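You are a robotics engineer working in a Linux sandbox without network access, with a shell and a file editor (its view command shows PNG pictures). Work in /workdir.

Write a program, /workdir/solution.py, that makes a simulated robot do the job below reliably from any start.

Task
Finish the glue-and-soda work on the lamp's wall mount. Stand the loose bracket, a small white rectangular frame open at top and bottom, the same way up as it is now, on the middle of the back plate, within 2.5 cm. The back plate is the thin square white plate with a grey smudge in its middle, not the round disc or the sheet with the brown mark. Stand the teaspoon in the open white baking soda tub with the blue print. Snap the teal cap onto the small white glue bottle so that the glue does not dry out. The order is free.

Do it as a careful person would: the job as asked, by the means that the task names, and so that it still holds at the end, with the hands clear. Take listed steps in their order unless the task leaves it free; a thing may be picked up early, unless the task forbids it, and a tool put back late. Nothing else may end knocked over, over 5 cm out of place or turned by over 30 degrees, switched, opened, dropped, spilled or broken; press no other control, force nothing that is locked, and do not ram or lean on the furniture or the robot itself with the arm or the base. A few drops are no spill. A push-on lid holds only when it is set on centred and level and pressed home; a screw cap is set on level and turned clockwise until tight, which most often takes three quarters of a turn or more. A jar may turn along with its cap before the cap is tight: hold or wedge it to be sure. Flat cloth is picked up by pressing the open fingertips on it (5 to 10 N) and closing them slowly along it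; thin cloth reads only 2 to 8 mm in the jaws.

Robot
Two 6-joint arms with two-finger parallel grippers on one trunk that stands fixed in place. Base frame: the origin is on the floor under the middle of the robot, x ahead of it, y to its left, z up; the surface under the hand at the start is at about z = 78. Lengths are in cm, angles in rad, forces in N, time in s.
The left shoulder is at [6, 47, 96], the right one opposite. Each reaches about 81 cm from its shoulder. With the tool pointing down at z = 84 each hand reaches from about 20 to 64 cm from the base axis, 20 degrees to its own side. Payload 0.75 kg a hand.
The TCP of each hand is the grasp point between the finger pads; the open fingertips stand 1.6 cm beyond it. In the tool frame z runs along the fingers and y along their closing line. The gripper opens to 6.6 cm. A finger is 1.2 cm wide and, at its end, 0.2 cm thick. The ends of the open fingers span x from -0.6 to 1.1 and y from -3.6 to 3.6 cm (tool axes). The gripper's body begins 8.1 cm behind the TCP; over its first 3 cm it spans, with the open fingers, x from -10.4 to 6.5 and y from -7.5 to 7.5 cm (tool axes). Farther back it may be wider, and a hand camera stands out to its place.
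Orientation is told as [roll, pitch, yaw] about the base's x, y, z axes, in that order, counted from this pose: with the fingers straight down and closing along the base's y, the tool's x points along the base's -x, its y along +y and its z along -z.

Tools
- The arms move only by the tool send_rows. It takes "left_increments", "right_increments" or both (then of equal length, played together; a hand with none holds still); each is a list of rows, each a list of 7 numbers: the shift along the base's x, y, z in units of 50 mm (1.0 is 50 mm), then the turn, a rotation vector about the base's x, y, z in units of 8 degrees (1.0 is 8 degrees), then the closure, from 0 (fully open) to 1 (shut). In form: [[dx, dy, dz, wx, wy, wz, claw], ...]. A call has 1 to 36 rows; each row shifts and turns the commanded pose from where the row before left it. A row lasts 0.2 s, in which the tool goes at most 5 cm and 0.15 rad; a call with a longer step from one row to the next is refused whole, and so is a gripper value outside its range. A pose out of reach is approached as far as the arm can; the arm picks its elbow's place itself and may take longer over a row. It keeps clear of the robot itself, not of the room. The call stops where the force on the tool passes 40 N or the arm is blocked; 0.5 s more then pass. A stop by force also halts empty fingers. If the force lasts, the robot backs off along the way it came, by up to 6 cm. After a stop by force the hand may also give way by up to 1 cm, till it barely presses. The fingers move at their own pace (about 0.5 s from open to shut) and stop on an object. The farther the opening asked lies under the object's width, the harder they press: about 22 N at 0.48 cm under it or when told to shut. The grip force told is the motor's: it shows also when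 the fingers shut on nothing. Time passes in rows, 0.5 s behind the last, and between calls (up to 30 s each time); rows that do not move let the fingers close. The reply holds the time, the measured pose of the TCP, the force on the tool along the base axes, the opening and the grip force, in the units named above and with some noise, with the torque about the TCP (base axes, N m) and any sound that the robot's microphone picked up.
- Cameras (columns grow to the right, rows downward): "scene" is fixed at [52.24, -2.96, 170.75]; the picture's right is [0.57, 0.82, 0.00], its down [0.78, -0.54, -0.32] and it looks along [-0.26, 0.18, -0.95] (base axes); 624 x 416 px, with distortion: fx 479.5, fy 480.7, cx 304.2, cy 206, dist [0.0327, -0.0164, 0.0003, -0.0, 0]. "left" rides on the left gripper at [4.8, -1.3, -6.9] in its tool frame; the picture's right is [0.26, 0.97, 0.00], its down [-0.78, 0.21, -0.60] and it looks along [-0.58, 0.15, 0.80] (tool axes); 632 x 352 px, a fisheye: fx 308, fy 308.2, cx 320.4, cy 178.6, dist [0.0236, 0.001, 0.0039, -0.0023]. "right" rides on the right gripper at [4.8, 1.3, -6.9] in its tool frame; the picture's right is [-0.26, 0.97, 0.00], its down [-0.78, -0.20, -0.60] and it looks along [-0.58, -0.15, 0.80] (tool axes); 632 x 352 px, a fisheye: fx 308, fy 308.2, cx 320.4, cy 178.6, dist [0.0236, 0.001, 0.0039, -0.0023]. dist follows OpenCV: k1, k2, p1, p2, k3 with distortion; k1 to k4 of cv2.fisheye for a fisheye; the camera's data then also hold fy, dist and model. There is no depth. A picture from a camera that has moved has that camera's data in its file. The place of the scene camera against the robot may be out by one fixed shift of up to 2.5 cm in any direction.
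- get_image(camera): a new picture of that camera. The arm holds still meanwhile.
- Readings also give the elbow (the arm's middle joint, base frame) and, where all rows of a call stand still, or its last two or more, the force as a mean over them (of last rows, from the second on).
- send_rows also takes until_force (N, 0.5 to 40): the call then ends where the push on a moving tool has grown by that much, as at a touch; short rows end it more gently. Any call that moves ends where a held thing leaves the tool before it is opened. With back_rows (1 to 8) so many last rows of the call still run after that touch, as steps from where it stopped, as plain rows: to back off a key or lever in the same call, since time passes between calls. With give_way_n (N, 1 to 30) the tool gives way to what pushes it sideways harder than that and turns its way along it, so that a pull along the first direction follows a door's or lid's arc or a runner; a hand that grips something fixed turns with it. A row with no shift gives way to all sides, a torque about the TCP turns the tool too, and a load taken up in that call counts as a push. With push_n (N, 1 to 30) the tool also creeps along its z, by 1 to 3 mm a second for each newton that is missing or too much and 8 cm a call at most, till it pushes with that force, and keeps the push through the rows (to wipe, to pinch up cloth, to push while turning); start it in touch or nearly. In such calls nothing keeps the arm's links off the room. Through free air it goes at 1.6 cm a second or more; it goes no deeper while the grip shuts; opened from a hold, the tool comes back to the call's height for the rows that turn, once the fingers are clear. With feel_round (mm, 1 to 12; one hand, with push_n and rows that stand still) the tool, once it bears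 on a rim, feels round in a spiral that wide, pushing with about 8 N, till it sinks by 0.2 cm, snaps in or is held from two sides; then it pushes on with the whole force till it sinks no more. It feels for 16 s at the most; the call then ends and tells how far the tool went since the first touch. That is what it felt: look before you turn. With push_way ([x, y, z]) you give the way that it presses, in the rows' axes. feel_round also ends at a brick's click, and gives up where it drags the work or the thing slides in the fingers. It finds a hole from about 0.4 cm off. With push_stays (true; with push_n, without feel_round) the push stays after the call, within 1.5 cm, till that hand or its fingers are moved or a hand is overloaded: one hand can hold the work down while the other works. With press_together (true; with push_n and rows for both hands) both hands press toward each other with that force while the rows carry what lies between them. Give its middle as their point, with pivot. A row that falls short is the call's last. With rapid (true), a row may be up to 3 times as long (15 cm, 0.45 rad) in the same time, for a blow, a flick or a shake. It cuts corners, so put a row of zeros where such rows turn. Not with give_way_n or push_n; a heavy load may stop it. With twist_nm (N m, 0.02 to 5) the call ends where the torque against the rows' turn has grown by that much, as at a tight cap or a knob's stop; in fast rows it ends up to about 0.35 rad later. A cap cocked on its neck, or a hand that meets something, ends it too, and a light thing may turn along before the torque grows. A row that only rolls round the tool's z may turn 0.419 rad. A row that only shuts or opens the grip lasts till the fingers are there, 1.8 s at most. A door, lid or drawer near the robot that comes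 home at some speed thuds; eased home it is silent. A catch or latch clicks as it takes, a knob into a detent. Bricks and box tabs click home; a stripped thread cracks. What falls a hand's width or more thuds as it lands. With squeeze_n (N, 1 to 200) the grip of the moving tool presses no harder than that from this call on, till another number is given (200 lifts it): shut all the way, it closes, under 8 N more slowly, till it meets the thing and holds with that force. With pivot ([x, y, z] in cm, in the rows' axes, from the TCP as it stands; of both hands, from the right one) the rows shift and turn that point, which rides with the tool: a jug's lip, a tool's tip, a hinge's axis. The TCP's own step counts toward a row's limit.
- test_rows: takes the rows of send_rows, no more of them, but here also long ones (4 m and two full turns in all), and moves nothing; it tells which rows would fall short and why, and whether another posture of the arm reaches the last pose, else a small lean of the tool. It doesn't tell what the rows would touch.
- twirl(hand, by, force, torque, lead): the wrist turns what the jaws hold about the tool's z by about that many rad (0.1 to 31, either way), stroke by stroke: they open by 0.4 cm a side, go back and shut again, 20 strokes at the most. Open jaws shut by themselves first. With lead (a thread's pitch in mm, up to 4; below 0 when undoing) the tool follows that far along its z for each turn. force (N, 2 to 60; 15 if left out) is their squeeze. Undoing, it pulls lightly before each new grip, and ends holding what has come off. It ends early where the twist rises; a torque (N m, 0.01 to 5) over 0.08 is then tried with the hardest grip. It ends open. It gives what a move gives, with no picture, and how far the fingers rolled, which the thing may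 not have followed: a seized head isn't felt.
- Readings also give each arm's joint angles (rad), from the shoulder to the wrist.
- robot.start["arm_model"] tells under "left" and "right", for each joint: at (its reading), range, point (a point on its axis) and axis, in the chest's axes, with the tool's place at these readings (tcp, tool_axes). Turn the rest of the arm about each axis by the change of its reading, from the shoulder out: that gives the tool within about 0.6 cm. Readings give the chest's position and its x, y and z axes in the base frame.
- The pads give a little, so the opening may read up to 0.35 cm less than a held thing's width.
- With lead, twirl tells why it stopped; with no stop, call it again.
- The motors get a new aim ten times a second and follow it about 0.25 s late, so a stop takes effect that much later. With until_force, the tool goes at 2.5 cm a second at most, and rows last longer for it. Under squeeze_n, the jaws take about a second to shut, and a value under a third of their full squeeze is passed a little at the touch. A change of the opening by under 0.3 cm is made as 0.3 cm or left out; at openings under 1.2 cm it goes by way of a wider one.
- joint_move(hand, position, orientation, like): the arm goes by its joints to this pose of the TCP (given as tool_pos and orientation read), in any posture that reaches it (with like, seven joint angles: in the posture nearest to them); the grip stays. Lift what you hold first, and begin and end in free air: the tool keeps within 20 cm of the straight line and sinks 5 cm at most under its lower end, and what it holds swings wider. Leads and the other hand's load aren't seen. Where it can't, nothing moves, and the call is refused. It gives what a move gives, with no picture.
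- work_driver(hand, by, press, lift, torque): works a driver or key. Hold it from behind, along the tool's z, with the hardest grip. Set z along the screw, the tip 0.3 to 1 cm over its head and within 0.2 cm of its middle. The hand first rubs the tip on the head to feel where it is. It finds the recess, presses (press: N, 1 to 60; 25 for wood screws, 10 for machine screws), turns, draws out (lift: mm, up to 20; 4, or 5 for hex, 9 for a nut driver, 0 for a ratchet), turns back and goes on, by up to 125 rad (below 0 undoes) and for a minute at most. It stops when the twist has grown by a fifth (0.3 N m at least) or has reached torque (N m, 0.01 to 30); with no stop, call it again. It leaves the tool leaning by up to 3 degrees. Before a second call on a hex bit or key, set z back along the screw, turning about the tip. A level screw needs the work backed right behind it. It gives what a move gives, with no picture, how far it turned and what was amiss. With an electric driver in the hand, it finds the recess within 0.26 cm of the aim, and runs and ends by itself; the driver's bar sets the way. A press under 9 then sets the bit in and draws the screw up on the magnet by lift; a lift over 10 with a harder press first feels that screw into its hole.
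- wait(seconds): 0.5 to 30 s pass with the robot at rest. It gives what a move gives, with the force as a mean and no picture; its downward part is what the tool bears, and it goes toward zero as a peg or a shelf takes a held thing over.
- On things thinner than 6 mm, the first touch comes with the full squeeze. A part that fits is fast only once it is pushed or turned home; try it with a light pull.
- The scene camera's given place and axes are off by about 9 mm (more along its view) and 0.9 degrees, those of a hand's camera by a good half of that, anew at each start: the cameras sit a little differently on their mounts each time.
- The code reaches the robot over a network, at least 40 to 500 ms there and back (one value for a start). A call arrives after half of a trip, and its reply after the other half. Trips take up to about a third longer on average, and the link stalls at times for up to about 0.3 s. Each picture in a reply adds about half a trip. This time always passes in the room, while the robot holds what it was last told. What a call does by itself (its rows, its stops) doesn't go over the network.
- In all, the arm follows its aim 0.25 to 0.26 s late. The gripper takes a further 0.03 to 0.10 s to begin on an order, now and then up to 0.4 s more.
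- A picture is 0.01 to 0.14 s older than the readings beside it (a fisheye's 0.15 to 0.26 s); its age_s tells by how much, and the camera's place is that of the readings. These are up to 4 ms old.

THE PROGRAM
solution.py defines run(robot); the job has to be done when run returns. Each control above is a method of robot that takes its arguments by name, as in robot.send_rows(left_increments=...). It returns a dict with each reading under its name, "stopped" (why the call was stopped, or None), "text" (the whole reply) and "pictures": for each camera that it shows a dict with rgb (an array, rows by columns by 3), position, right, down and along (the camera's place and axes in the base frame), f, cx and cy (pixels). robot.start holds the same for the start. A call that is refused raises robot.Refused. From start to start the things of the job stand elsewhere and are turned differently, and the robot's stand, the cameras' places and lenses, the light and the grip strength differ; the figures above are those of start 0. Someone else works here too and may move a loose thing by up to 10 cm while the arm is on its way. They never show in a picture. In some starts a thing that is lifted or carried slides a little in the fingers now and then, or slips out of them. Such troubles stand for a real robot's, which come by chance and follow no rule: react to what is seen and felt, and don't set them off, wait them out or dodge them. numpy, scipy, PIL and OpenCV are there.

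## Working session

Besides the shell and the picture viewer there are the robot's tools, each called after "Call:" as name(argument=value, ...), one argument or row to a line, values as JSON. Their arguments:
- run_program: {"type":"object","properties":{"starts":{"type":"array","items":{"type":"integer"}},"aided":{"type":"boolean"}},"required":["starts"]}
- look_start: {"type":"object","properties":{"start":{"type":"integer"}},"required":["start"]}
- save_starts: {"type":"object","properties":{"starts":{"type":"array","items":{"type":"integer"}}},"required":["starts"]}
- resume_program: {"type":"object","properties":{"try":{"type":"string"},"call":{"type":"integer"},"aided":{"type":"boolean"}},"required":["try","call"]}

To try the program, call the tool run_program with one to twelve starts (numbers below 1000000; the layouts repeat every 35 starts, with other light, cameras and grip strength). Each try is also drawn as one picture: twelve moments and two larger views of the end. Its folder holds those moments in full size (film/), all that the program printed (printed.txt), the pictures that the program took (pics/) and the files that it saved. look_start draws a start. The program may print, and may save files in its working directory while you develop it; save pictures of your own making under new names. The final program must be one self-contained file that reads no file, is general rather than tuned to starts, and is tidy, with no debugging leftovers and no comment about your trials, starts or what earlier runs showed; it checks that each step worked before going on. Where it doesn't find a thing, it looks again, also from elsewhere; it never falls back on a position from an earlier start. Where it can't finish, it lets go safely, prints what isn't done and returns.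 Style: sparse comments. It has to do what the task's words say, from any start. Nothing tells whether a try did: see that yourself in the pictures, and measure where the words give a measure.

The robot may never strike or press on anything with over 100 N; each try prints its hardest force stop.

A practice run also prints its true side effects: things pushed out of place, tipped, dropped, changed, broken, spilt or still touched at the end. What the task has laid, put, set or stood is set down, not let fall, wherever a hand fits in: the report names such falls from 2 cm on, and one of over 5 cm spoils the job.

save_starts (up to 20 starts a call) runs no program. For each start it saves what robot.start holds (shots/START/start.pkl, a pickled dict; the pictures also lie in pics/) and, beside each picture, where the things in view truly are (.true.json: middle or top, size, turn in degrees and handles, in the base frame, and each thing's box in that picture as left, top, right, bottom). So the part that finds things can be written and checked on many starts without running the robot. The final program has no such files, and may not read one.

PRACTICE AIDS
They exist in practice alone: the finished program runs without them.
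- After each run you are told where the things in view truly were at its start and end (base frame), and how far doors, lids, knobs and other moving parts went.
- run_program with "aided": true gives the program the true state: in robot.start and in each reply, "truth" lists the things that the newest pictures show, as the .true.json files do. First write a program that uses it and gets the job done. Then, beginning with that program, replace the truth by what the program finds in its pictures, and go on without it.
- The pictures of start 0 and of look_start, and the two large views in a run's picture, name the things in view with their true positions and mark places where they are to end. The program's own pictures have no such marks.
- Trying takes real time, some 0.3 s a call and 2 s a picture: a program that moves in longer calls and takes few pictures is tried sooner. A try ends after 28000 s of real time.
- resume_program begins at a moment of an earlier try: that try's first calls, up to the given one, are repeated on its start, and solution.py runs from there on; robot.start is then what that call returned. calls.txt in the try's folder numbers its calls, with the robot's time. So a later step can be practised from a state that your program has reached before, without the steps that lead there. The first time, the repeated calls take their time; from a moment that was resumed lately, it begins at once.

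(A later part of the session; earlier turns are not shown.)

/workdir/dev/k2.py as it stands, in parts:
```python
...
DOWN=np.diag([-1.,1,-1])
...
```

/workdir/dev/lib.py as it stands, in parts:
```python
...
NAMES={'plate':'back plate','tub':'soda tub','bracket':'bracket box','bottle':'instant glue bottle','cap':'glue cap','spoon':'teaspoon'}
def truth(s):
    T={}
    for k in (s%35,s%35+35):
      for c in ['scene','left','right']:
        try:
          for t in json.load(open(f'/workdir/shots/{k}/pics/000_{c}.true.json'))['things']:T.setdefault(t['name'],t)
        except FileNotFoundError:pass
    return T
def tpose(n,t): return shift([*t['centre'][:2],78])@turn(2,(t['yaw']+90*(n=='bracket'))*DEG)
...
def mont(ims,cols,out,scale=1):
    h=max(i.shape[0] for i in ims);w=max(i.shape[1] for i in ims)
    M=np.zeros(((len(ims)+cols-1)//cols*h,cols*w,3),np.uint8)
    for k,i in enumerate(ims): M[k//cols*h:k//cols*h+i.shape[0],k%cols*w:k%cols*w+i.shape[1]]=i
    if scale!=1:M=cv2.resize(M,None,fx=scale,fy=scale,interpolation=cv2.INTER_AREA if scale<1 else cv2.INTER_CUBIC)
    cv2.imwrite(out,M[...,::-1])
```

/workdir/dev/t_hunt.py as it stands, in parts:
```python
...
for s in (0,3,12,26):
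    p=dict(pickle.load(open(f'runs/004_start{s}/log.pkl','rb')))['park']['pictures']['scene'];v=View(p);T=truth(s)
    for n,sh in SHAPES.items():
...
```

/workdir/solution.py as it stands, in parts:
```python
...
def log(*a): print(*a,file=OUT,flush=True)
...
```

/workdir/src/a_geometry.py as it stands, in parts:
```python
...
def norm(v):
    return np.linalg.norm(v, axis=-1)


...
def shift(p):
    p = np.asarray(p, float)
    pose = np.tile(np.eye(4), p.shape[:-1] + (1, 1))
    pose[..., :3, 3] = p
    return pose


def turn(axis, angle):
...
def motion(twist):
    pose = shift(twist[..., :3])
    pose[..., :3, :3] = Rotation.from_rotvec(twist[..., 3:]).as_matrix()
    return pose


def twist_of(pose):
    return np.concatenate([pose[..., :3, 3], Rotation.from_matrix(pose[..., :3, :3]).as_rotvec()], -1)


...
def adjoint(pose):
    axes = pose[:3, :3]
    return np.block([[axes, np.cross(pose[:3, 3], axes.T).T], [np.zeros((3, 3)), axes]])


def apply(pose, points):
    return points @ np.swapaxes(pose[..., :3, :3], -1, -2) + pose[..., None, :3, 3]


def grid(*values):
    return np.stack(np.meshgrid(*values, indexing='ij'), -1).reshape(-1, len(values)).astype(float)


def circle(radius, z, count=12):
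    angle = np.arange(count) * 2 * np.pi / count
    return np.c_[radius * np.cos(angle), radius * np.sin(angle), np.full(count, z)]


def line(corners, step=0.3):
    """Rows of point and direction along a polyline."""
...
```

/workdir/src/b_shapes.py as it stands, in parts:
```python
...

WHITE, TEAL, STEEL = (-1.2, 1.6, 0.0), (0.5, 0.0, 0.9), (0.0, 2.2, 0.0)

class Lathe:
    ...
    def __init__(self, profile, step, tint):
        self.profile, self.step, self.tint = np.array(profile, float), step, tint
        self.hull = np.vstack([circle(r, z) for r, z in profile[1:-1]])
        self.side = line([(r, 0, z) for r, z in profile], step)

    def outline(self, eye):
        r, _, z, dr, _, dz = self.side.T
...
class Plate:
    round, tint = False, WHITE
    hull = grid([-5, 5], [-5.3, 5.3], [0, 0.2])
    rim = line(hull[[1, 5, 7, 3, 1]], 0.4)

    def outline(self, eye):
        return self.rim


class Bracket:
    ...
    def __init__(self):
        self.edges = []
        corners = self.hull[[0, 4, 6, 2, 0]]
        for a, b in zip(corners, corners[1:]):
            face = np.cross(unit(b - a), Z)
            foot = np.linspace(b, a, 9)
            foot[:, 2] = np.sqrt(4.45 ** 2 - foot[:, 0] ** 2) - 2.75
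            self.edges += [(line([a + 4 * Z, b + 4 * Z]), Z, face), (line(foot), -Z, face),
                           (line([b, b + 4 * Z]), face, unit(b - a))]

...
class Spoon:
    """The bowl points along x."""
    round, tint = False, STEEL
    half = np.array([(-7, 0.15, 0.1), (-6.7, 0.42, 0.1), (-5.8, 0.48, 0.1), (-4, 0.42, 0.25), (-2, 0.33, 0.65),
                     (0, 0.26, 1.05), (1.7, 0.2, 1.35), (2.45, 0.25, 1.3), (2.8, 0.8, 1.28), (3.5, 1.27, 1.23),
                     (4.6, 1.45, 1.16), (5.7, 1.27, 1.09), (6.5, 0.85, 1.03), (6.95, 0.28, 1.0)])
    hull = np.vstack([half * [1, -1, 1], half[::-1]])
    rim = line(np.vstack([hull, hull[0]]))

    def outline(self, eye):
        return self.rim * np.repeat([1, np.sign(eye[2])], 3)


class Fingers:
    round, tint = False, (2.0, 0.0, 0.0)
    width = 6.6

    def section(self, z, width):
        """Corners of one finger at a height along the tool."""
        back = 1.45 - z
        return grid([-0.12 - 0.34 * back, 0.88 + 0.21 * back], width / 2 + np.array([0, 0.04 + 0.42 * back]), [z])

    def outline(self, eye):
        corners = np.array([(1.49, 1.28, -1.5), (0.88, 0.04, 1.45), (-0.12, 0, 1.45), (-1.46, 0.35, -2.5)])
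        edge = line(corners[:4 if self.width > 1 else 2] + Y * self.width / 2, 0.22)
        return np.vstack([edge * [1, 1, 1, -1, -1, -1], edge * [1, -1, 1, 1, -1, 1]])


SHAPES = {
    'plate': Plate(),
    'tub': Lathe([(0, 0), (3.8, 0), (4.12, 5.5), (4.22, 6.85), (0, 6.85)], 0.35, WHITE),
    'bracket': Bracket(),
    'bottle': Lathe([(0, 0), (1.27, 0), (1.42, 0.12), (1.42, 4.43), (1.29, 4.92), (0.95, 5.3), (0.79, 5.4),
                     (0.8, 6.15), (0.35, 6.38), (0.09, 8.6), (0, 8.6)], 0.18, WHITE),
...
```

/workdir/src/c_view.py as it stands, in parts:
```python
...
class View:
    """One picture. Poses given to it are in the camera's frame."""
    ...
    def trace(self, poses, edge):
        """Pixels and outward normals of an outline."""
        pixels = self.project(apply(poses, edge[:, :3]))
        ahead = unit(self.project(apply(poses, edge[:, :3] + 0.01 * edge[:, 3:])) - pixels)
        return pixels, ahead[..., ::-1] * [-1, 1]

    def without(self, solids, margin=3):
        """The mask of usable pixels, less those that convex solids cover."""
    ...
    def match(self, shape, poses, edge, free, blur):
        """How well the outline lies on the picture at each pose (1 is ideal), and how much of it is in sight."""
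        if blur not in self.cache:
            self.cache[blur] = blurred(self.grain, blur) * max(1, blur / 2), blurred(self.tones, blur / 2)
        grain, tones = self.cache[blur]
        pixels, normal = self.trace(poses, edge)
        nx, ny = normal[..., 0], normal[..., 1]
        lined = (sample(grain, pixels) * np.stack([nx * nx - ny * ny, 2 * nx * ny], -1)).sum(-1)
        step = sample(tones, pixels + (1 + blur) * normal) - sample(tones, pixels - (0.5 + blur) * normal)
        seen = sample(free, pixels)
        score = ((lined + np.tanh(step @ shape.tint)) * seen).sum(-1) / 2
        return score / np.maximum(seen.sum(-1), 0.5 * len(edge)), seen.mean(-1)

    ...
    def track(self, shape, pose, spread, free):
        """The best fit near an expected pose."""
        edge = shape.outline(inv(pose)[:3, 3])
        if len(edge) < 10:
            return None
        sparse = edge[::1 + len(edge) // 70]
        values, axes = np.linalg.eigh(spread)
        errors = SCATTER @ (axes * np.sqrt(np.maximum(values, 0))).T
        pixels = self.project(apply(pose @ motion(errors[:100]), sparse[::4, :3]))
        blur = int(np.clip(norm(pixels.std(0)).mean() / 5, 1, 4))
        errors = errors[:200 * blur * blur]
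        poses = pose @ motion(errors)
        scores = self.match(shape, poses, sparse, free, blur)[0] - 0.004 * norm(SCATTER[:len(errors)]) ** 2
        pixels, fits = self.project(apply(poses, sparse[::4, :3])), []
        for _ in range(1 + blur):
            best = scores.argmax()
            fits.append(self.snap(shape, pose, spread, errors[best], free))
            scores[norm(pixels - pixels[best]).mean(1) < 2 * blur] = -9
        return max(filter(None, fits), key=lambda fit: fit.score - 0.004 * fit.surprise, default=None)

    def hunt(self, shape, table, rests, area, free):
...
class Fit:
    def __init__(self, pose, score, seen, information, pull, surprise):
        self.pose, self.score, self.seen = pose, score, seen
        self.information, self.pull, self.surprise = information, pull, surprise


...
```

```bash
cd /workdir/src && python3 - <<'E'
s=open('b_shapes.py').read()
s=s.replace("""        self.side = line([(r, 0, z) for r, z in profile], step)
""","""        self.side = line([(r, 0, z) for r, z in profile], step)
        self.cloud = np.vstack([circle(r, z, 1 + int(11 * r)) for r, _, z, *_ in self.side[::int(0.6 / step)]])
""")
s=s.replace("""    rim = line(hull[[1, 5, 7, 3, 1]], 0.4)
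""","""    rim = line(hull[[1, 5, 7, 3, 1]], 0.4)
    cloud = np.zeros((0, 3))
""")
s=s.replace("""        corners = self.hull[[0, 4, 6, 2, 0]]
""","""        corners = self.hull[[0, 4, 6, 2, 0]]
        self.cloud = np.vstack([line(corners + z * Z, 0.6)[:, :3] for z in np.linspace(0, 4, 7)])
""")
s=s.replace("""    rim = line(np.vstack([hull, hull[0]]))
""","""    rim = line(np.vstack([hull, hull[0]]))
    cloud = rim[::2, :3]
""")
s=s.replace('''    width = 6.6

    def section(self, z, width):
        """Corners of one finger at a height along the tool."""
        back = 1.45 - z
        return grid([-0.12 - 0.34 * back, 0.88 + 0.21 * back], width / 2 + np.array([0, 0.04 + 0.42 * back]), [z])
''','''
    def __init__(self, width):
        self.width = width
        finger = np.vstack([grid(np.linspace(-0.12 - 0.34 * back, 0.88 + 0.21 * back, 3),
                                 width / 2 + np.array([0, 0.04 + 0.42 * back]), [1.45 - back])
                            for back in (0, 0.6, 1.3, 2, 3, 4, 5, 6.2, 7.5)])
        self.solids = [finger, finger * [1, -1, 1]]
''')
open('b_shapes.py','w').write(s)
E
cat > d_arm.py <<'E'

# The robot

class Setback(Exception):
    """A step did not go as planned; the job starts again from a fresh look."""


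class Belief:
    """Kalman filter over named errors of six numbers each."""

    def __init__(self, names):
        self.block = {name: slice(6 * i, 6 * i + 6) for i, name in enumerate(names)}
        self.mean, self.cov = np.zeros(6 * len(names)), np.zeros((6 * len(names),) * 2)

    def __getitem__(self, name):
        return self.mean[self.block[name]]

    def reset(self, name, sigma, axes=np.eye(3), keep=0.0):
        block, axes = self.block[name], np.kron(np.eye(2), axes)
        self.mean[block] *= keep
        self.cov[block] *= keep
        self.cov[:, block] *= keep
        self.cov[block, block] += (1 - keep ** 2) * axes @ np.diag(np.square(sigma)) @ axes.T

    def attach(self, frame, name, offset=np.eye(4)):
        """A frame is a pose and its slopes against all errors. Returns one fixed to it up to the named error."""
        pose, slopes = frame[0] @ offset @ motion(self[name]), frame[1].copy()
        slopes[:, self.block[name]] += adjoint(pose)
        return pose, slopes

    def origin(self):
        return np.eye(4), np.zeros((6, len(self.mean)))

    def update(self, slopes, spread, fit):
        gain = self.cov @ slopes.T @ inv(np.eye(6) + fit.information @ spread)
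        self.mean += gain @ fit.pull
        self.cov -= gain @ fit.information @ slopes @ self.cov
        self.cov = (self.cov + self.cov.T) / 2


class Arm:
    LOW = np.array([-2.6, -1.55, 0.2, -2.85, 0.22, -2.85])
    HIGH = np.array([2.6, 1.36, 2.8, 2.85, 2.08, 2.85])
    BODY = np.vstack([np.c_[grid(np.linspace(-8.9, 5, 7), np.linspace(-6, 6, 6), [-9.6]), np.full(42, 1.5)],
                      np.c_[grid(np.linspace(-7.4, 3.5, 4), [-4.5, 0, 4.5], [-13]), np.full(12, 3.0)],
                      [(0, 0, -17, 4.5)]])

    def __init__(self, robot, side, belief):
        self.robot, self.side, self.belief = robot, side, belief
        model = robot.start['arm_model'][side]
        points = np.vstack([np.array(model['point'])[1:6:2], model['tcp']])
        self.shoulder, self.lengths = points[0] + robot.start['chest position'], norm(np.diff(points, axis=0))
        self.claw, self.joints, self.practised = 0.0, None, False
        belief.reset((side, 'joints'), np.array([0.8, 0.8, 0.8, 2.3, 1.6, 2.8]) * DEG)
        belief.reset((side, 'mount'), [0.6, 0.6, 0.6, 0.008, 0.008, 0.008])
        self.read(robot.start)
        self.mount = inv(self.links(self.joints)[2]) @ View(robot.start['pictures'][side]).pose

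    def links(self, joints):
        """Poses of the elbow, the wrist and the tool."""
        q, reach = np.moveaxis(joints, -1, 0), shift(np.outer(self.lengths, Z))
        elbow = shift(self.shoulder) @ turn(2, q[0]) @ turn(1, q[1]) @ reach[0]
        wrist = elbow @ turn(1, q[2]) @ reach[1]
        return elbow, wrist, wrist @ turn(2, q[3]) @ turn(1, q[4]) @ turn(2, q[5]) @ reach[2]

    def angles(self, tool):
        upper, fore, hand = self.lengths
        wrist = tool[..., :3, 3] - hand * tool[..., :3, 2] - self.shoulder
        span = norm(wrist)
        bend = np.arccos(np.clip((span ** 2 - upper ** 2 - fore ** 2) / (2 * upper * fore), -1, 1))
        waist = np.arctan2(wrist[..., 1], wrist[..., 0])
        lean = np.arccos(wrist[..., 2] / span) - np.arctan2(fore * np.sin(bend), upper + fore * np.cos(bend))
        rest = turn(1, -lean - bend) @ turn(2, -waist) @ tool
        return np.stack([waist, lean, bend, np.arctan2(rest[..., 1, 2], rest[..., 0, 2]),
                         np.arccos(np.clip(rest[..., 2, 2], -1, 1)),
                         np.arctan2(rest[..., 2, 1], -rest[..., 2, 0])], -1)

    def frame(self):
        """Where the tool truly is, as far as is known."""
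        joints = self.joints + self.belief[self.side, 'joints']
        pose, slopes = self.links(joints)[2], self.belief.origin()[1]
        nudged = self.links(joints + 1e-5 * np.eye(6))[2]
        slopes[:, self.belief.block[self.side, 'joints']] = twist_of(nudged @ inv(pose)).T / 1e-5
        return self.belief.attach((pose, slopes), (self.side, 'drift'))

    @property
    def pose(self):
        return self.frame()[0]

    def solve(self, goal):
        """The true joint angles that bring the tool to a goal."""
        return self.angles(goal @ inv(motion(self.belief[self.side, 'drift'])))

    def strain(self, goals):
        joints = self.solve(goals)
        margin = np.minimum(joints - self.LOW, self.HIGH - joints)
        cost = 6 * (np.maximum(0.35 - margin, 0) ** 2).sum(-1) + 0.03 * (joints[..., [3, 5]] ** 2).sum(-1)
        return np.where(margin.min(-1) > 0, cost, np.inf)

    def balls(self, joints, width):
        """Centres and radii of balls that fill the forearm and the gripper."""
        _, wrist, tool = self.links(joints)
        fingers = np.vstack(Fingers(width).solids)
        forearm = apply(wrist, np.outer(np.arange(0, -25, -5), Z))
        centres = np.concatenate([forearm, apply(tool, self.BODY[:, :3]), apply(tool, fingers)], -2)
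        return centres, np.r_[np.full(5, 5.0), self.BODY[:, 3], np.zeros(len(fingers))]

    def locate(self, tool):
        joints = self.angles(tool)
        keep = 0 if self.joints is None else np.exp(-np.abs(joints - self.joints).sum())
        self.belief.reset((self.side, 'drift'), [0.15, 0.15, 0.15, 0.005, 0.005, 0.005], keep=keep)
        self.joints = joints

    def read(self, reply):
        self.reply, self.width = reply, reply[self.side + '_width']
        self.force = np.array(reply[self.side + '_ft_force'])
        tool = shift(reply[self.side + '_tool_pos'])
        tool[:3, :3] = Rotation.from_euler('xyz', reply[self.side + '_orientation']).as_matrix()
        self.locate(tool @ DOWN)

    def play(self, steps, rests=1, **options):
        steps = np.vstack([steps, np.zeros((rests, 6))])
        rows = np.c_[steps[:, :3] / 5, steps[:, 3:] / (8 * DEG), np.full(len(steps), self.claw)]
        for part in np.array_split(rows, 1 + (len(rows) - 1) // 36):
            self.read(self.robot.send_rows(**{self.side + '_increments': part.tolist()}, **options))
            if self.reply['stopped']:
                return False
        return True

    def follow(self, route, pace=4.0, **options):
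        """Moves along a dense route of true joint angles, gently at its ends."""
        def steps(joints):
            tools = self.links(joints - self.belief[self.side, 'joints'])[2]
            return np.c_[np.diff(tools[:, :3, 3], axis=0), twist_of(tools[1:] @ inv(tools[:-1]))[:, 3:]]

        fine = steps(route)
        effort = np.r_[0, np.cumsum(np.maximum(norm(fine[:, :3]) / pace, norm(fine[:, 3:]) / 0.14) + 1e-9)]
        time = np.linspace(0, 1, 1 + int(np.ceil(1.3 * effort[-1])))
        marks = effort[-1] * (time - 0.25 * np.sin(2 * np.pi * time) / (2 * np.pi))
        return self.play(steps(np.stack([np.interp(marks, effort, joint) for joint in route.T], 1)), **options)

    def route(self, goal, lift=0.0):
        """From here to a goal by the joints, with the shoulder raised in between."""
        start, end = self.solve(self.pose), self.solve(goal)
        up = lift * np.eye(6)[1]
        return np.vstack([np.linspace(start, start - up, 5)[:-1], np.linspace(start - up, end - up, 25),
                          np.linspace(end - up, end, 5)[1:]])

    def move(self, goal, pace=4.0, **options):
        return self.follow(self.route(goal), pace, **options)

    def grip(self, width, force=200):
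        self.claw = float(np.clip(1 - width / 6.6, 0, 1))
        self.play(np.zeros((0, 6)), rests=7, squeeze_n=force)

E
cat > e_world.py <<'E'

# What is where

class Thing:
    def __init__(self, name, belief):
        self.name, self.shape, self.belief = name, SHAPES[name], belief
        self.base = self.holder = None

    def frame(self):
        return self.belief.attach(self.holder.frame() if self.holder else self.belief.origin(), self.name, self.base)

    @property
    def pose(self):
        return self.frame()[0]

    def put(self, pose, sigma, holder=None):
        """Sets the pose anew; sigma is along the base's axes, or along the tool's if it is held."""
        self.holder, self.base = holder, inv(holder.pose) @ pose if holder else pose
        self.belief.reset(self.name, sigma, self.base[:3, :3].T)


class World:
    AREA = (21, 75, -48, 50)

    def __init__(self, robot):
        self.robot = robot
        sides = ('left', 'right')
        self.belief = Belief(['scene', *SHAPES] + [(s, part) for s in sides for part in ('joints', 'drift', 'mount')])
        self.belief.reset('scene', [1.5, 1.5, 2, 0.015, 0.015, 0.015])
        self.arms = [Arm(robot, side, self.belief) for side in sides]
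        self.things = {name: Thing(name, self.belief) for name in SHAPES}
        self.clutter = np.zeros((0, 3))
        self.view = self.viewer = None

    def known(self):
        return [thing for thing in self.things.values() if thing.base is not None]

    def shoot(self, arm=None):
        name = arm.side if arm else 'scene'
        self.view, self.viewer = View(self.robot.get_image(camera=name)['pictures'][name]), arm
        if arm:
            arm.locate(self.view.pose @ inv(arm.mount))

    def camera(self):
        arm = self.viewer
        if arm:
            return self.belief.attach(arm.frame(), (arm.side, 'mount'), arm.mount)
        return self.belief.attach(self.belief.origin(), 'scene', self.view.pose)

    def mask(self, thing, distance=np.inf):
        """Pixels that neither the fingers nor nearer things cover."""
        eye, solids = inv(self.camera()[0]), []
        if self.viewer:
            solids += [apply(eye @ self.viewer.pose, finger) for finger in Fingers(self.viewer.width).solids]
        for other in self.known():
            points = apply(eye @ other.pose, other.shape.hull)
            if other is not thing and other.name not in ('plate', 'spoon') and norm(points.mean(0)) < distance:
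                solids += [points] * int(points[:, 2].min() > 0)
        return self.view.without(solids)

    def measure(self, shape, frame, free, least):
        """Fits a shape near its frame in the newest picture; a good fit goes into the belief."""
        camera = self.camera()
        pose, slopes = inv(camera[0]) @ frame[0], adjoint(inv(frame[0])) @ (frame[1] - camera[1])
        spread = slopes @ self.belief.cov @ slopes.T + np.diag([0.025] * 3 + [0.004] * 3) ** 2
        fit = self.view.track(shape, pose, spread, free)
        if fit and fit.seen > 0.3 and fit.score > least and fit.surprise < 30:
            self.belief.update(slopes, spread, fit)
            return True
        return False

    def spot(self, thing):
        middle = apply(inv(self.camera()[0]) @ thing.pose, thing.shape.hull).mean(0)
        if middle[2] < 0.3 * norm(middle):
            return False
        return self.measure(thing.shape, thing.frame(), self.mask(thing, norm(middle)), 0.4)

    def look(self, arm=None):
        """Takes a picture and returns the names of the things found where they were expected."""
        self.shoot(arm)
        things = sorted(self.known(), key=lambda thing: thing.holder is None)
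        return {thing.name for thing in things if self.spot(thing)}

    def hunt(self, thing, area=AREA):
        """Searches the newest picture for a thing that is not where it was."""
        camera = self.camera()[0]
        fits = self.view.hunt(thing.shape, inv(camera) @ shift(TABLE * Z), [np.eye(4)], area, self.mask(thing))
        for fit in fits[:1]:
            pose = camera @ fit.pose
            sight = pose[:3, 3] - camera[:3, 3]
            place = camera[:3, 3] + sight * (TABLE - camera[2, 3]) / sight[2]
            thing.put(shift(place) @ turn(2, np.arctan2(pose[1, 0], pose[0, 0])), [3, 3, 0.01, 0, 0, 0.1])
            self.view_hint = fit
            return True
        return False

    def learn_fingers(self, arm):
        for width in (6.6, 0):
            arm.grip(width)
            self.shoot(arm)
            self.measure(Fingers(arm.width), arm.frame(), self.view.free, 0.3)

E
cd /workdir; cat > dev/t_track.py <<'E'
exec(open('/workdir/dev/lib.py').read())
class Fake:
    def get_image(s,camera): return s.r
orig=View.track;LAST=[]
def tr(self,*a):
    f=orig(self,*a);LAST.append(f);return f
View.track=tr
for s in map(int,sys.argv[1:]):
    L=pickle.load(open(f'runs/004_start{s}/log.pkl','rb'));D=dict(L);T=truth(s)
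    R=Fake();R.start=pickle.load(open(f'shots/{s}/start.pkl','rb'));W=World(R)
    R.r=D['park'];W.shoot()
    for t in W.things.values():
        W.hunt(t);W.belief.reset(t.name,[.5,.5,.01,0,0,.1*(not t.shape.round)])
        b=W.belief.block[t.name];c=W.camera();J=adjoint(inv(t.pose))@c[1];J[2:5]=0;J[5]*=not t.shape.round
        A=np.eye(len(W.belief.mean));A[b]+=J;W.belief.cov=A@W.belief.cov@A.T
        ok=W.spot(t);print(t.name,ok,round(LAST[-1].score,2),t.pose[:3,3]-tpose(t.name,T[NAMES[t.name]])[:3,3])
    for a in W.arms:
        for k in ('f0','f1'):
            R.r=D[f'{a.side}_{k}'];a.read(R.r['state']);W.shoot(a);print(k,W.measure(Fingers(a.width),a.frame(),W.view.free,.3),round(LAST[-1].score,2),W.belief[a.side,'mount'])
        for i in range(0,20,2):
            R.r=D[f'{a.side}{i}'];a.read(R.r['state']);W.shoot(a);o='';t0=time.time()
            for t in W.known():
                n=len(LAST);ok=W.spot(t);f=LAST[-1] if len(LAST)>n else None
                o+=f'{t.name[:3]} '+(f'{"+" if ok else "-"}{f.score:.2f}/{f.seen:.1f}/{f.surprise:2.0f}' if f else ' '*12)+' '
            print(i,o,f'{time.time()-t0:.1f}s')
        print(W.belief[a.side,'joints']/DEG)
    print(np.array([t.pose[:2,3]-tpose(t.name,T[NAMES[t.name]])[:2,3] for t in W.known()]).T)
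E
python3 dev/t_track.py 0 26
```

```text
plate True 0.9 [ 1.23 -2.26  0.  ]
tub True 0.88 [ 0.74 -1.04  0.  ]
bracket True 0.78 [ 0.77 -1.32  0.  ]
bottle True 0.68 [ 0.19 -1.07  0.  ]
cap True 0.73 [ 0.39 -1.31 -0.  ]
spoon True 0.57 [-0.05 -1.04 -0.  ]
f0 False 0.1 [0. 0. 0. 0. 0. 0.]
f1 False 0.11 [0. 0. 0. 0. 0. 0.]
0 pla +0.90/0.9/ 5 tub +0.67/0.8/ 1 bra              bot              cap              spo -0.36/0.7/ 4  0.2s
2 pla +0.91/0.7/ 1 tub              bra +0.78/0.9/ 2 bot              cap              spo               0.1s
4 pla +0.88/1.0/ 2 tub +0.79/0.8/ 3 bra +0.76/1.0/ 1 bot              cap              spo               0.1s
6 pla +0.89/1.0/ 1 tub -0.39/1.0/ 1 bra -0.29/0.2/ 0 bot -0.10/1.0/ 1 cap +0.72/1.0/ 1 spo -0.21/0.7/ 0  0.1s
8 pla              tub +0.58/0.7/10 bra              bot -0.08/0.6/ 4 cap -0.73/1.0/37 spo               0.1s
10 pla +0.87/0.9/ 1 tub -0.10/0.3/12 bra +0.60/1.0/ 1 bot -0.06/0.9/ 2 cap +0.64/1.0/ 4 spo -0.12/1.0/ 1  0.1s
12 pla              tub -0.37/0.5/ 2 bra              bot -0.24/1.0/ 1 cap +0.72/1.0/ 2 spo -0.16/0.8/ 4  0.1s
14 pla +0.88/1.0/ 1 tub +0.76/1.0/ 1 bra +0.64/0.4/ 1 bot              cap              spo               0.1s
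16 pla +0.90/1.0/ 3 tub +0.62/1.0/ 4 bra -0.35/0.2/ 1 bot              cap              spo -0.06/0.1/ 2  0.1s
18 pla +0.91/0.5/ 0 tub +0.47/0.8/ 2 bra              bot -0.11/0.8/ 1 cap              spo -0.29/1.0/ 1  0.1s
[ 0.37 -0.61 -0.05 -3.3  -1.17 -2.47]
f0 False 0.17 [0. 0. 0. 0. 0. 0.]
f1 False 0.07 [0. 0. 0. 0. 0. 0.]
0 pla -0.11/0.3/ 0 tub +0.86/1.0/ 2 bra              bot +0.68/1.0/ 2 cap --0.00/0.2/ 2 spo               0.2s
2 pla +0.86/1.0/ 7 tub -0.37/0.3/46 bra +0.46/0.3/ 2 bot              cap              spo -0.30/0.4/ 0  0.1s
4 pla +0.70/0.4/ 1 tub +0.84/0.6/ 4 bra +0.69/1.0/ 3 bot              cap              spo               0.1s
6 pla              tub +0.81/1.0/ 2 bra              bot +0.85/0.6/ 1 cap              spo               0.1s
8 pla              tub +0.87/0.7/ 2 bra              bot +0.71/1.0/ 1 cap +0.75/0.9/ 1 spo               0.1s
10 pla              tub +0.80/0.6/ 6 bra --0.00/0.1/ 0 bot +0.70/0.9/ 5 cap +0.67/0.4/ 6 spo               0.1s
12 pla +0.85/1.0/ 4 tub +0.83/0.8/16 bra +0.69/0.6/ 4 bot              cap              spo               0.1s
14 pla              tub +0.87/0.8/ 1 bra              bot +0.74/1.0/ 1 cap +0.77/0.9/ 0 spo               0.1s
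16 pla              tub +0.74/0.5/ 2 bra              bot +0.77/1.0/13 cap +0.79/1.0/ 0 spo               0.1s
18 pla              tub +0.69/0.5/ 1 bra              bot +0.76/1.0/ 5 cap +0.78/0.9/ 1 spo               0.1s
[-0.87  0.32  0.09  0.07  1.64 -1.69]
[[ 0.28  0.07  0.44  0.06  0.26 -0.21]
 [-0.88 -0.67 -0.76 -0.51 -0.72 -0.36]]
plate True 0.89 [ 0.55 -1.77  0.  ]
tub True 0.76 [0.94 0.13 0.  ]
bracket True 0.77 [ 0.87 -0.66  0.  ]
bottle True 0.49 [ 0.87 -0.33  0.  ]
cap True 0.66 [ 1.01 -0.34 -0.  ]
spoon True 0.51 [ 0.58  0.05 -0.  ]
f0 False 0.11 [0. 0. 0. 0. 0. 0.]
f1 False 0.12 [0. 0. 0. 0. 0. 0.]
0 pla -0.35/0.2/ 0 tub -0.35/0.3/ 1 bra +0.79/0.8/ 3 bot              cap +0.71/0.7/ 1 spo               0.3s
2 pla +0.87/0.9/ 4 tub +0.62/0.5/11 bra +0.77/0.7/25 bot -0.16/1.0/ 3 cap -0.39/1.0/ 1 spo -0.35/1.0/14  0.2s
4 pla +0.83/0.5/ 1 tub -0.36/0.8/ 6 bra +0.87/0.6/ 1 bot -0.21/0.5/ 2 cap +0.68/1.0/ 3 spo -0.28/0.4/ 1  0.1s
6 pla +0.88/0.6/ 3 tub +0.83/0.5/ 7 bra +0.78/0.7/ 5 bot              cap              spo -0.12/0.1/ 4  0.1s
8 pla +0.88/1.0/ 6 tub +0.52/0.4/ 1 bra +0.51/0.3/ 1 bot -0.30/1.0/ 1 cap +0.69/1.0/ 1 spo -0.13/0.2/ 3  0.1s
10 pla +0.89/0.6/ 1 tub -0.39/0.8/ 3 bra +0.88/0.7/ 0 bot -0.15/1.0/ 0 cap +0.70/1.0/ 0 spo -0.30/1.0/ 1  0.1s
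12 pla +0.88/0.6/ 3 tub +0.80/0.8/ 2 bra +0.79/1.0/ 2 bot -0.34/0.2/ 1 cap +0.75/0.9/ 5 spo +0.48/1.0/ 3  0.1s
14 pla +0.89/0.9/ 1 tub -0.26/1.0/ 1 bra +0.79/0.6/ 1 bot -0.13/1.0/ 1 cap +0.66/1.0/ 7 spo -0.21/1.0/ 2  0.1s
16 pla              tub +0.71/0.5/ 1 bra +0.75/0.5/ 1 bot              cap +0.64/0.5/ 1 spo               0.1s
18 pla +0.89/0.7/ 1 tub -0.07/0.2/ 0 bra +0.80/1.0/ 0 bot -0.12/1.0/ 2 cap +0.65/1.0/ 1 spo               0.1s
[-0.48  0.   -0.02  2.58  0.55 -1.81]
f0 False 0.16 [0. 0. 0. 0. 0. 0.]
f1 False 0.1 [0. 0. 0. 0. 0. 0.]
0 pla +0.43/0.4/ 4 tub +0.80/0.7/ 3 bra +0.75/0.9/ 2 bot -0.19/0.2/ 1 cap              spo               0.2s
2 pla              tub +0.81/0.5/ 4 bra              bot +0.81/1.0/11 cap +0.78/1.0/ 3 spo               0.1s
4 pla              tub +0.91/0.5/ 7 bra              bot +0.79/1.0/ 4 cap              spo               0.1s
6 pla +0.79/0.6/ 7 tub -0.46/0.4/40 bra +0.66/0.8/ 1 bot +0.64/0.7/11 cap +0.80/1.0/ 7 spo +0.53/0.7/12  0.1s
8 pla              tub +0.81/0.6/ 5 bra              bot +0.78/0.8/ 4 cap +0.72/1.0/ 2 spo               0.1s
10 pla              tub +0.90/0.7/ 1 bra              bot +0.76/1.0/ 5 cap +0.84/1.0/ 0 spo               0.1s
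12 pla              tub -0.43/0.2/ 3 bra              bot +0.79/1.0/ 1 cap +0.82/1.0/ 1 spo +0.52/0.4/ 3  0.1s
14 pla              tub +0.70/0.4/ 1 bra              bot +0.74/0.9/ 6 cap +0.78/0.8/ 3 spo               0.1s
16 pla +0.90/0.9/ 1 tub +0.83/0.5/ 5 bra +0.63/0.4/ 2 bot +0.62/1.0/ 1 cap +0.76/1.0/ 0 spo -0.41/0.3/ 6  0.1s
18 pla              tub +0.73/0.4/ 2 bra              bot +0.72/1.0/ 4 cap +0.60/0.4/ 1 spo               0.1s
[ 0.29  0.13  0.16 -0.99  1.39  4.17]
[[-0.43 -0.56 -0.4  -0.67 -0.55 -0.99]
 [-0.42 -0.12 -0.15 -0.05 -0.12  0.04]]
```

```bash
cd /workdir; sed -i 's/return np.vstack(\[edge \* \[1, 1, 1, -1, -1, -1\], edge \* \[1, -1, 1, 1, -1, 1\]\])/return np.vstack([edge, edge * [1, -1, 1, -1, 1, -1]])/' src/b_shapes.py
cat >> dev/lib.py <<'E'
def crop(rgb,uv,size=200,extra=()):
    lo,hi=uv.min(0),uv.max(0);c=(lo+hi)/2;r=max((hi-lo).max()/2+8,16);k=size/(2*r)
    M=np.array([[k,0,size/2-k*c[0]],[0,k,size/2-k*c[1]]]);im=cv2.warpAffine(rgb,M,(size,size),flags=cv2.INTER_CUBIC)
    for pts,col in zip([uv[::2],*extra],[(255,0,0),(0,255,0),(0,0,255)]):
        for u in pts*k+M[:,2]:
            if np.abs(u).max()<5000:cv2.circle(im,tuple(np.round(u).astype(int)),1,col,-1)
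    return im
def label(im,t): cv2.putText(im,t,(2,12),0,.42,(0,0,0),3);cv2.putText(im,t,(2,12),0,.42,(255,255,0),1);return im
E
python3 - <<'E'
s=open('/workdir/dev/t_track.py').read()
s=s.replace("            print(i,o,","                if f and f.seen>.45 and f.score<.5:IM.append(label(crop(R.r['pictures'][a.side]['rgb'],W.view.trace(f.pose,t.shape.outline(inv(f.pose)[:3,3]))[0],180),f'{s}{a.side[0]}{i} {f.score:.2f}'))\n            if V:print(i,o,")
s=s.replace("class Fake","IM=[];V=0\nclass Fake")+"mont(IM[:42],7,'dev/m1.png')\n"
open('/workdir/dev/t_track.py','w').write(s)
E
python3 dev/t_track.py 0 26 12 3 | grep -v True.*\\[.*0\\.\ *\\]$
```

```text
[ 0.26 -0.05  0.18 -3.31 -1.83 -2.24]
[-0.52  0.43 -0.01 -0.19  1.62 -1.45]
[[ 0.22 -0.02  0.38 -0.04  0.12 -0.39]
 [-0.81 -0.62 -0.65 -0.42 -0.6  -0.27]]
f0 True 0.9 [-0.59 -0.09  0.28  0.    0.   -0.01]
f1 True 0.95 [-0.55 -0.06  0.28  0.01 -0.   -0.01]
[-0.58  0.29  0.13  2.45 -0.02 -1.69]
[ 0.17  0.19  0.26 -0.77  1.19  3.79]
[[-0.37 -0.5  -0.33 -0.61 -0.51 -0.89]
 [-0.41 -0.19 -0.17 -0.12 -0.15 -0.09]]
f0 True 0.91 [ 0.07  0.25  0.84 -0.   -0.   -0.01]
f1 True 0.95 [ 0.1   0.27  0.84  0.   -0.   -0.01]
[ 0.03  0.71  0.02  0.22  1.69 -2.03]
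[ 0.02 -1.37  0.25 -0.31 -2.3   1.76]
[[0.06 0.97 0.49 0.87 0.76 1.49]
 [0.88 1.7  1.02 1.23 0.75 1.  ]]
bottle False 0.39 [-0.85  1.15  0.  ]
[ 0.96  0.05  0.43 -3.49 -2.41  1.62]
f0 True 0.92 [ 0.04 -0.31  1.22 -0.   -0.    0.01]
f1 True 0.97 [ 0.   -0.29  1.22  0.   -0.    0.01]
[-0.75  0.22  0.06  0.34  0.27  2.6 ]
[[ 0.21  0.18  0.29  0.25  0.25  0.41]
 [-0.82 -0.42 -0.51 -0.27 -0.32 -0.27]]
```

View /workdir/dev/m1.png

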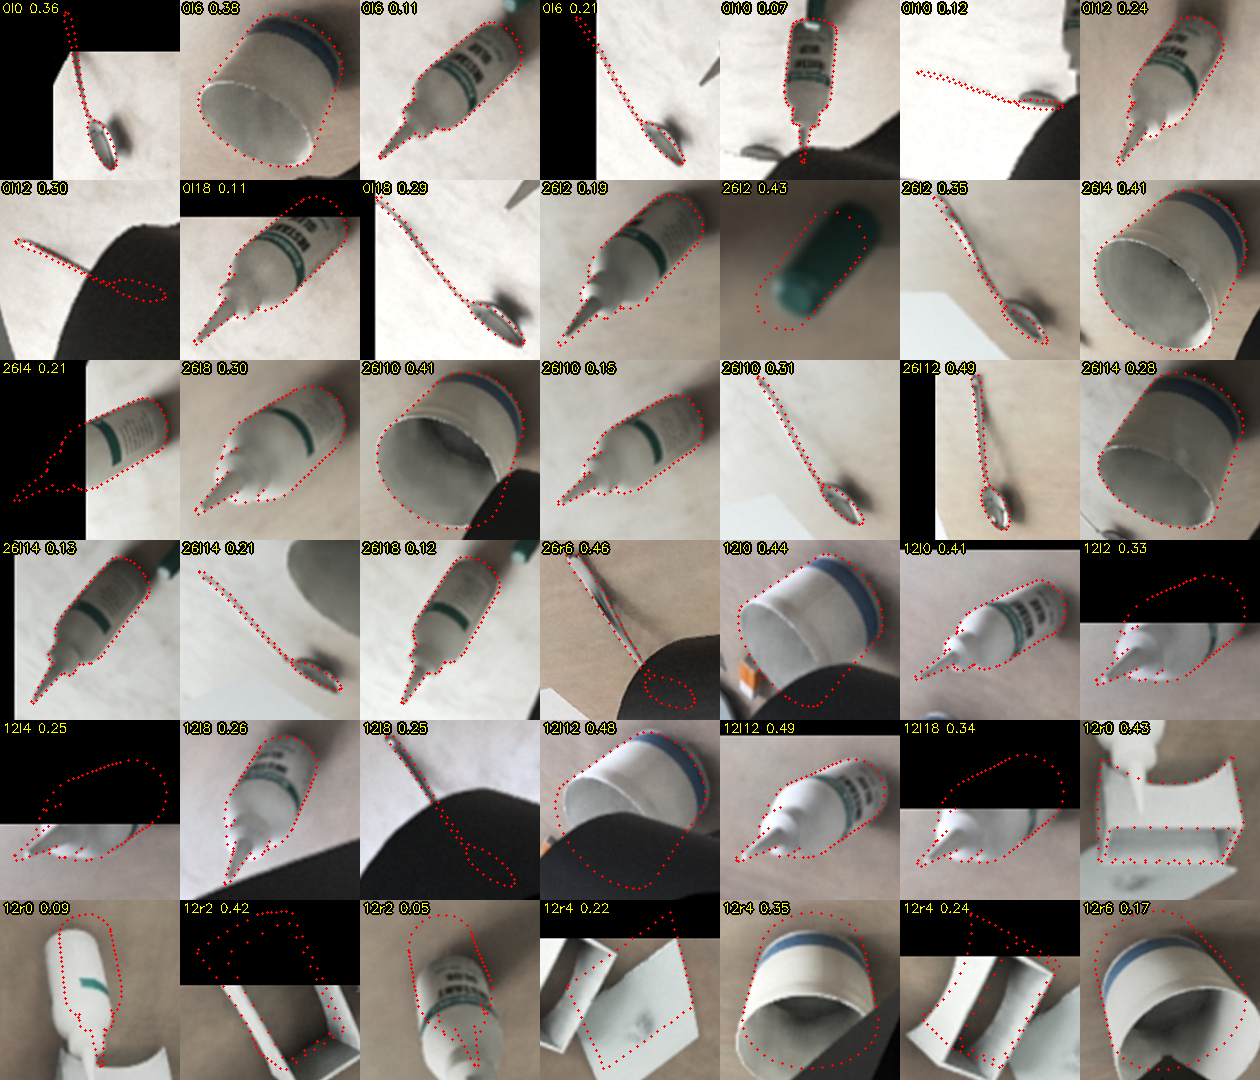

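```bash
cd /workdir; python3 - <<'E'
s=open('src/b_shapes.py').read()
s=s.replace("WHITE, TEAL, STEEL = (-1.2, 1.6, 0.0), (0.5, 0.0, 0.9), (0.0, 2.2, 0.0)","WHITE, TEAL, STEEL = (-0.4, 1.6, 0.0), (-0.6, 0.0, 1.0), (0.0, 1.8, 0.0)")
open('src/b_shapes.py','w').write(s)
s=open('src/c_view.py').read()
s=s.replace("np.tanh(step @ shape.tint))","np.tanh(step @ shape.tint + 1.2 * np.abs(step[..., 0])))")
open('src/c_view.py','w').write(s)
s=open('dev/t_track.py').read()
s=s.replace("V=0","V=0;ST={}")
s=s.replace("            if V:print(i,o,","""                if f and f.seen>.3:ST.setdefault(t.name,[[],[]])[0].append(f.score)
                if t.base is not None:
                    b=t.base;u=W.belief.update;W.belief.update=lambda *a:None
                    for k in range(2):
                        an=np.random.rand()*7;t.base=shift(np.random.uniform(4,10)*np.array([np.cos(an),np.sin(an),0]))@b;n=len(LAST);W.spot(t);f=LAST[-1] if len(LAST)>n else None
                        if f and f.seen>.3 and f.surprise<30:ST.setdefault(t.name,[[],[]])[1].append(f.score)
                    t.base=b;W.belief.update=u
            if V or (s==12 and a.side=='right' and i<4):print(i,o,""")
s+="for n,(a,b) in ST.items():print(n,len(a),np.percentile(a,[0,5,25,50,90]),len(b),np.percentile(b,[50,90,97,100]))\n"
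s=s.replace(";print(t.name,ok,round(LAST[-1].score,2),t.pose[:3,3]-tpose(t.name,T[NAMES[t.name]])[:3,3])","").replace("print(k,W.measure(Fingers(a.width),a.frame(),W.view.free,.3),round(LAST[-1].score,2),W.belief[a.side,'mount'])","assert W.measure(Fingers(a.width),a.frame(),W.view.free,.3)")
open('dev/t_track.py','w').write(s)
E
python3 dev/t_track.py 0 26 12 3
```

```text
[ 0.03  0.06  0.08 -3.21 -1.82 -2.52]
[-0.57  0.36  0.04 -0.22  1.76 -1.41]
[[ 0.24 -0.03  0.4  -0.03  0.14 -0.36]
 [-0.93 -0.75 -0.76 -0.52 -0.69 -0.38]]
[-0.66  0.23  0.2   2.53 -0.04 -2.13]
[ 0.15  0.17  0.3  -0.76  1.18  3.57]
[[-0.5  -0.52 -0.44 -0.59 -0.5  -0.83]
 [-0.41 -0.21 -0.21 -0.17 -0.17 -0.06]]
[-0.02  0.56  0.18  0.44  1.76 -2.48]
0 pla +0.53/0.4/ 6 tub -0.21/1.0/ 9 bra -0.35/1.0/30 bot -0.13/1.0/ 9 cap +0.91/1.0/25 spo               0.5s
2 pla -0.34/0.3/22 tub --0.02/0.4/ 1 bra +0.46/0.5/ 7 bot -0.05/1.0/ 0 cap              spo               0.4s
[ 0.22 -1.02 -0.6  -0.08 -1.07  1.24]
[[-0.05  0.89  0.36  0.76  0.65  1.38]
 [ 0.87  1.65  1.    1.2   0.74  0.97]]
[-0.2   0.53 -0.33  6.2  -5.34  6.19]
[-2.62  0.27 -0.04  0.19  0.26  2.87]
[[ 2.89  1.56  2.37  1.8  30.85  0.94]
 [-2.3  -2.08 -1.41 -1.05  6.57 -1.02]]
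plate 47 [-0.02  0.08  0.44  0.87  0.92] 93 [0.01 0.22 0.31 0.45]
tub 55 [-0.02  0.21  0.5   0.74  0.88] 102 [0.02 0.11 0.22 0.44]
bracket 45 [0.13 0.18 0.49 0.73 0.82] 85 [0.02 0.14 0.22 0.4 ]
spoon 22 [0.01 0.19 0.35 0.42 0.59] 52 [0.01 0.13 0.2  0.25]
cap 41 [0.02 0.12 0.55 0.71 0.84] 68 [0.01 0.05 0.32 0.38]
bottle 49 [0.   0.07 0.39 0.47 0.8 ] 85 [0.01 0.11 0.19 0.27]
```

```bash
cd /workdir; python3 - <<'E'
s=open('src/c_view.py').read()
s=s.replace("""        return max(filter(None, fits), key=lambda fit: fit.score - 0.004 * fit.surprise, default=None)
""","""        fit = max(filter(None, fits), key=lambda fit: fit.score - 0.004 * fit.surprise, default=None)
        if fit:
            fit.merit = fit.score - 0.004 * fit.surprise - 0.04 * blur - 0.15 * blur * max(0, 0.7 - fit.seen)
        return fit
""")
s=s.replace("self.information, self.pull, self.surprise = information, pull, surprise","self.information, self.pull, self.surprise = information, pull, surprise\n        self.merit = score")
open('src/c_view.py','w').write(s)
s=open('src/e_world.py').read()
a=s.index("    def measure(");b=s.index("    def hunt(")
s=s[:a]+'''    def measure(self, shape, frame, free, least):
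        """Fits a shape near its frame in the newest picture; a fit of enough merit goes into the belief."""
        camera = self.camera()
        pose, slopes = inv(camera[0]) @ frame[0], adjoint(inv(frame[0])) @ (frame[1] - camera[1])
        spread = slopes @ self.belief.cov @ slopes.T + np.diag([0.025] * 3 + [0.004] * 3) ** 2
        fit = self.view.track(shape, pose, spread, free)
        merit = fit.merit if fit and fit.seen > 0.3 and fit.surprise < 30 else 0
        if merit > least:
            self.belief.update(slopes, spread, fit)
        return merit

    def spot(self, thing, least=GOOD):
        middle = apply(inv(self.camera()[0]) @ thing.pose, thing.shape.hull).mean(0)
        if middle[2] < 0.3 * norm(middle):
            return 0
        return self.measure(thing.shape, thing.frame(), self.mask(thing, norm(middle)), least)

    def look(self, arm=None):
        """Takes a picture and returns the names of the things found where they were expected, the clearest first."""
        self.shoot(arm)
        things = sorted(self.known(), key=lambda thing: -self.spot(thing, np.inf))
        return [thing.name for thing in things if self.spot(thing) > GOOD]

'''+s[b:]
s=s.replace("# What is where\n","# What is where\n\nGOOD = 0.3\n\n")
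open('src/e_world.py','w').write(s)
E
cat > dev/t_track.py <<'E'
exec(open('/workdir/dev/lib.py').read())
class Fake:
    def get_image(s,camera): return s.r
orig=View.track;LAST={}
def tr(self,sh,*a):
    f=orig(self,sh,*a);LAST[sh]=f;return f
View.track=tr;IM=[];V=0;ST={}
for s in map(int,sys.argv[1:]):
    L=pickle.load(open(f'runs/004_start{s}/log.pkl','rb'));D=dict(L);T=truth(s)
    R=Fake();R.start=pickle.load(open(f'shots/{s}/start.pkl','rb'));W=World(R)
    R.r=D['park'];W.shoot()
    for t in W.things.values():
        c=T[NAMES[t.name]]['centre']
        W.hunt(t,(c[0]-6,c[0]+6,c[1]-6,c[1]+6));W.belief.reset(t.name,[.5,.5,.01,0,0,.1*(not t.shape.round)])
        b=W.belief.block[t.name];c=W.camera();J=adjoint(inv(t.pose))@c[1];J[2:5]=0;J[5]*=not t.shape.round
        A=np.eye(len(W.belief.mean));A[b]+=J;W.belief.cov=A@W.belief.cov@A.T
        W.spot(t)
    for a in W.arms:
        for k in ('f0','f1'):
            R.r=D[f'{a.side}_{k}'];a.read(R.r['state']);W.shoot(a);assert W.measure(Fingers(a.width),a.frame(),W.view.free,.3)>.3
        for i in range(0,20):
            R.r=D[f'{a.side}{i}'];a.read(R.r['state']);LAST.clear();ok=W.look(a);o='';LL=dict(LAST)
            for t in W.known():
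                f=LL.get(t.shape)
                o+=f'{t.name[:3]} '+(f'{"+" if t.name in ok else "-"}{f.merit:.2f}/{f.seen:.1f}/{f.surprise:2.0f}' if f else ' '*12)+' '
                if f and f.seen>.45 and f.merit<.4:IM.append(label(crop(R.r['pictures'][a.side]['rgb'],W.view.trace(f.pose,t.shape.outline(inv(f.pose)[:3,3]))[0],180),f'{s}{a.side[0]}{i} {f.merit:.2f}'))
                if f and f.seen>.3:ST.setdefault(t.name,[[],[]])[0].append(f.merit)
                b=t.base
                for k in range(1):
                    an=np.random.rand()*7;t.base=shift(np.random.uniform(4,10)*np.array([np.cos(an),np.sin(an),0]))@b;m=W.spot(t,9)
                    if m:ST.setdefault(t.name,[[],[]])[1].append(m)
                t.base=b
            if V or i<1:print(i,o)
        print(W.belief[a.side,'joints']/DEG)
    print(np.array([t.pose[:2,3]-tpose(t.name,T[NAMES[t.name]])[:2,3] for t in W.known()]).T)
mont(IM[::max(1,len(IM)//42)][:42],7,'dev/m1.png')
for n,(a,b) in ST.items():print(n,len(a),np.percentile(a,[0,5,25,50,90]),len(b),np.percentile(b,[50,90,97,100]))
E
python3 dev/t_track.py 0 26 12 3
```

```text
0 pla +0.74/0.9/ 6 tub +0.67/0.9/ 2 bra              bot              cap              spo +0.56/0.7/ 4 
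[ 0.04 -0.18  0.38 -3.24 -1.86 -2.46]
0 pla              tub +0.72/1.0/ 1 bra              bot +0.74/0.9/ 4 cap              spo              
[-0.54  0.28 -0.06 -0.    2.01 -1.63]
[[ 0.08 -0.19  0.23 -0.17 -0.04 -0.54]
 [-0.87 -0.65 -0.68 -0.46 -0.52 -0.28]]
0 pla -0.21/0.2/ 1 tub -0.26/0.3/22 bra +0.65/0.8/ 3 bot -0.05/0.3/ 1 cap +0.64/1.0/ 1 spo              
[-0.63  0.27  0.17  2.57 -0.01 -2.45]
0 pla -0.34/0.2/ 1 tub +0.66/0.7/ 1 bra +0.72/0.9/ 4 bot -0.09/0.2/ 1 cap              spo              
[ 0.2   0.23  0.12 -0.92  1.34  3.62]
[[-0.51 -0.54 -0.44 -0.56 -0.56 -0.82]
 [-0.47 -0.24 -0.28 -0.2  -0.23 -0.14]]
0 pla +0.72/0.7/ 3 tub +0.41/1.0/ 2 bra +0.76/0.9/ 1 bot +0.43/1.0/ 1 cap              spo              
[-0.1   0.67 -0.04  0.37  1.56 -2.49]
0 pla +0.48/0.4/ 2 tub -0.06/1.0/19 bra +0.34/1.0/24 bot -0.48/1.0/42 cap +0.72/1.0/ 8 spo              
[ 0.39  0.23 -0.2   0.84 -0.61  2.67]
[[-0.44 -0.41 -0.42 -0.41 -0.31 -0.41]
 [ 0.09  0.47  0.24  0.43  0.24  0.63]]
0 pla              tub --0.45/0.2/ 5 bra              bot --0.23/0.4/ 5 cap --0.29/0.6/13 spo -0.27/0.7/ 6 
[ 0.24 -0.    0.44 -3.53 -2.37  1.6 ]
0 pla +0.56/1.0/12 tub -0.59/0.8/43 bra +0.62/0.6/17 bot              cap +0.73/1.0/ 6 spo              
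[-0.72 -0.18  0.48  0.41  0.47  2.64]
[[ 0.11 -0.02  0.1   0.03  0.03 -0.19]
 [-0.94 -0.65 -0.63 -0.54 -0.46 -0.41]]
plate 96 [0.44 0.51 0.79 0.84 0.86] 98 [-0.05 -0.01  0.09  0.2 ]
tub 105 [0.   0.35 0.54 0.72 0.84] 108 [-0.06  0.    0.08  0.11]
bracket 100 [-0.05  0.43  0.61  0.7   0.78] 90 [-0.04  0.02  0.04  0.06]
cap 83 [-0.29  0.44  0.61  0.7   0.84] 76 [-0.04 -0.01  0.08  0.11]
spoon 47 [-0.08  0.13  0.32  0.42  0.58] 51 [-0.03  0.05  0.14  0.22]
bottle 87 [-0.23  0.27  0.37  0.47  0.74] 81 [-0.03  0.03  0.05  0.08]
```

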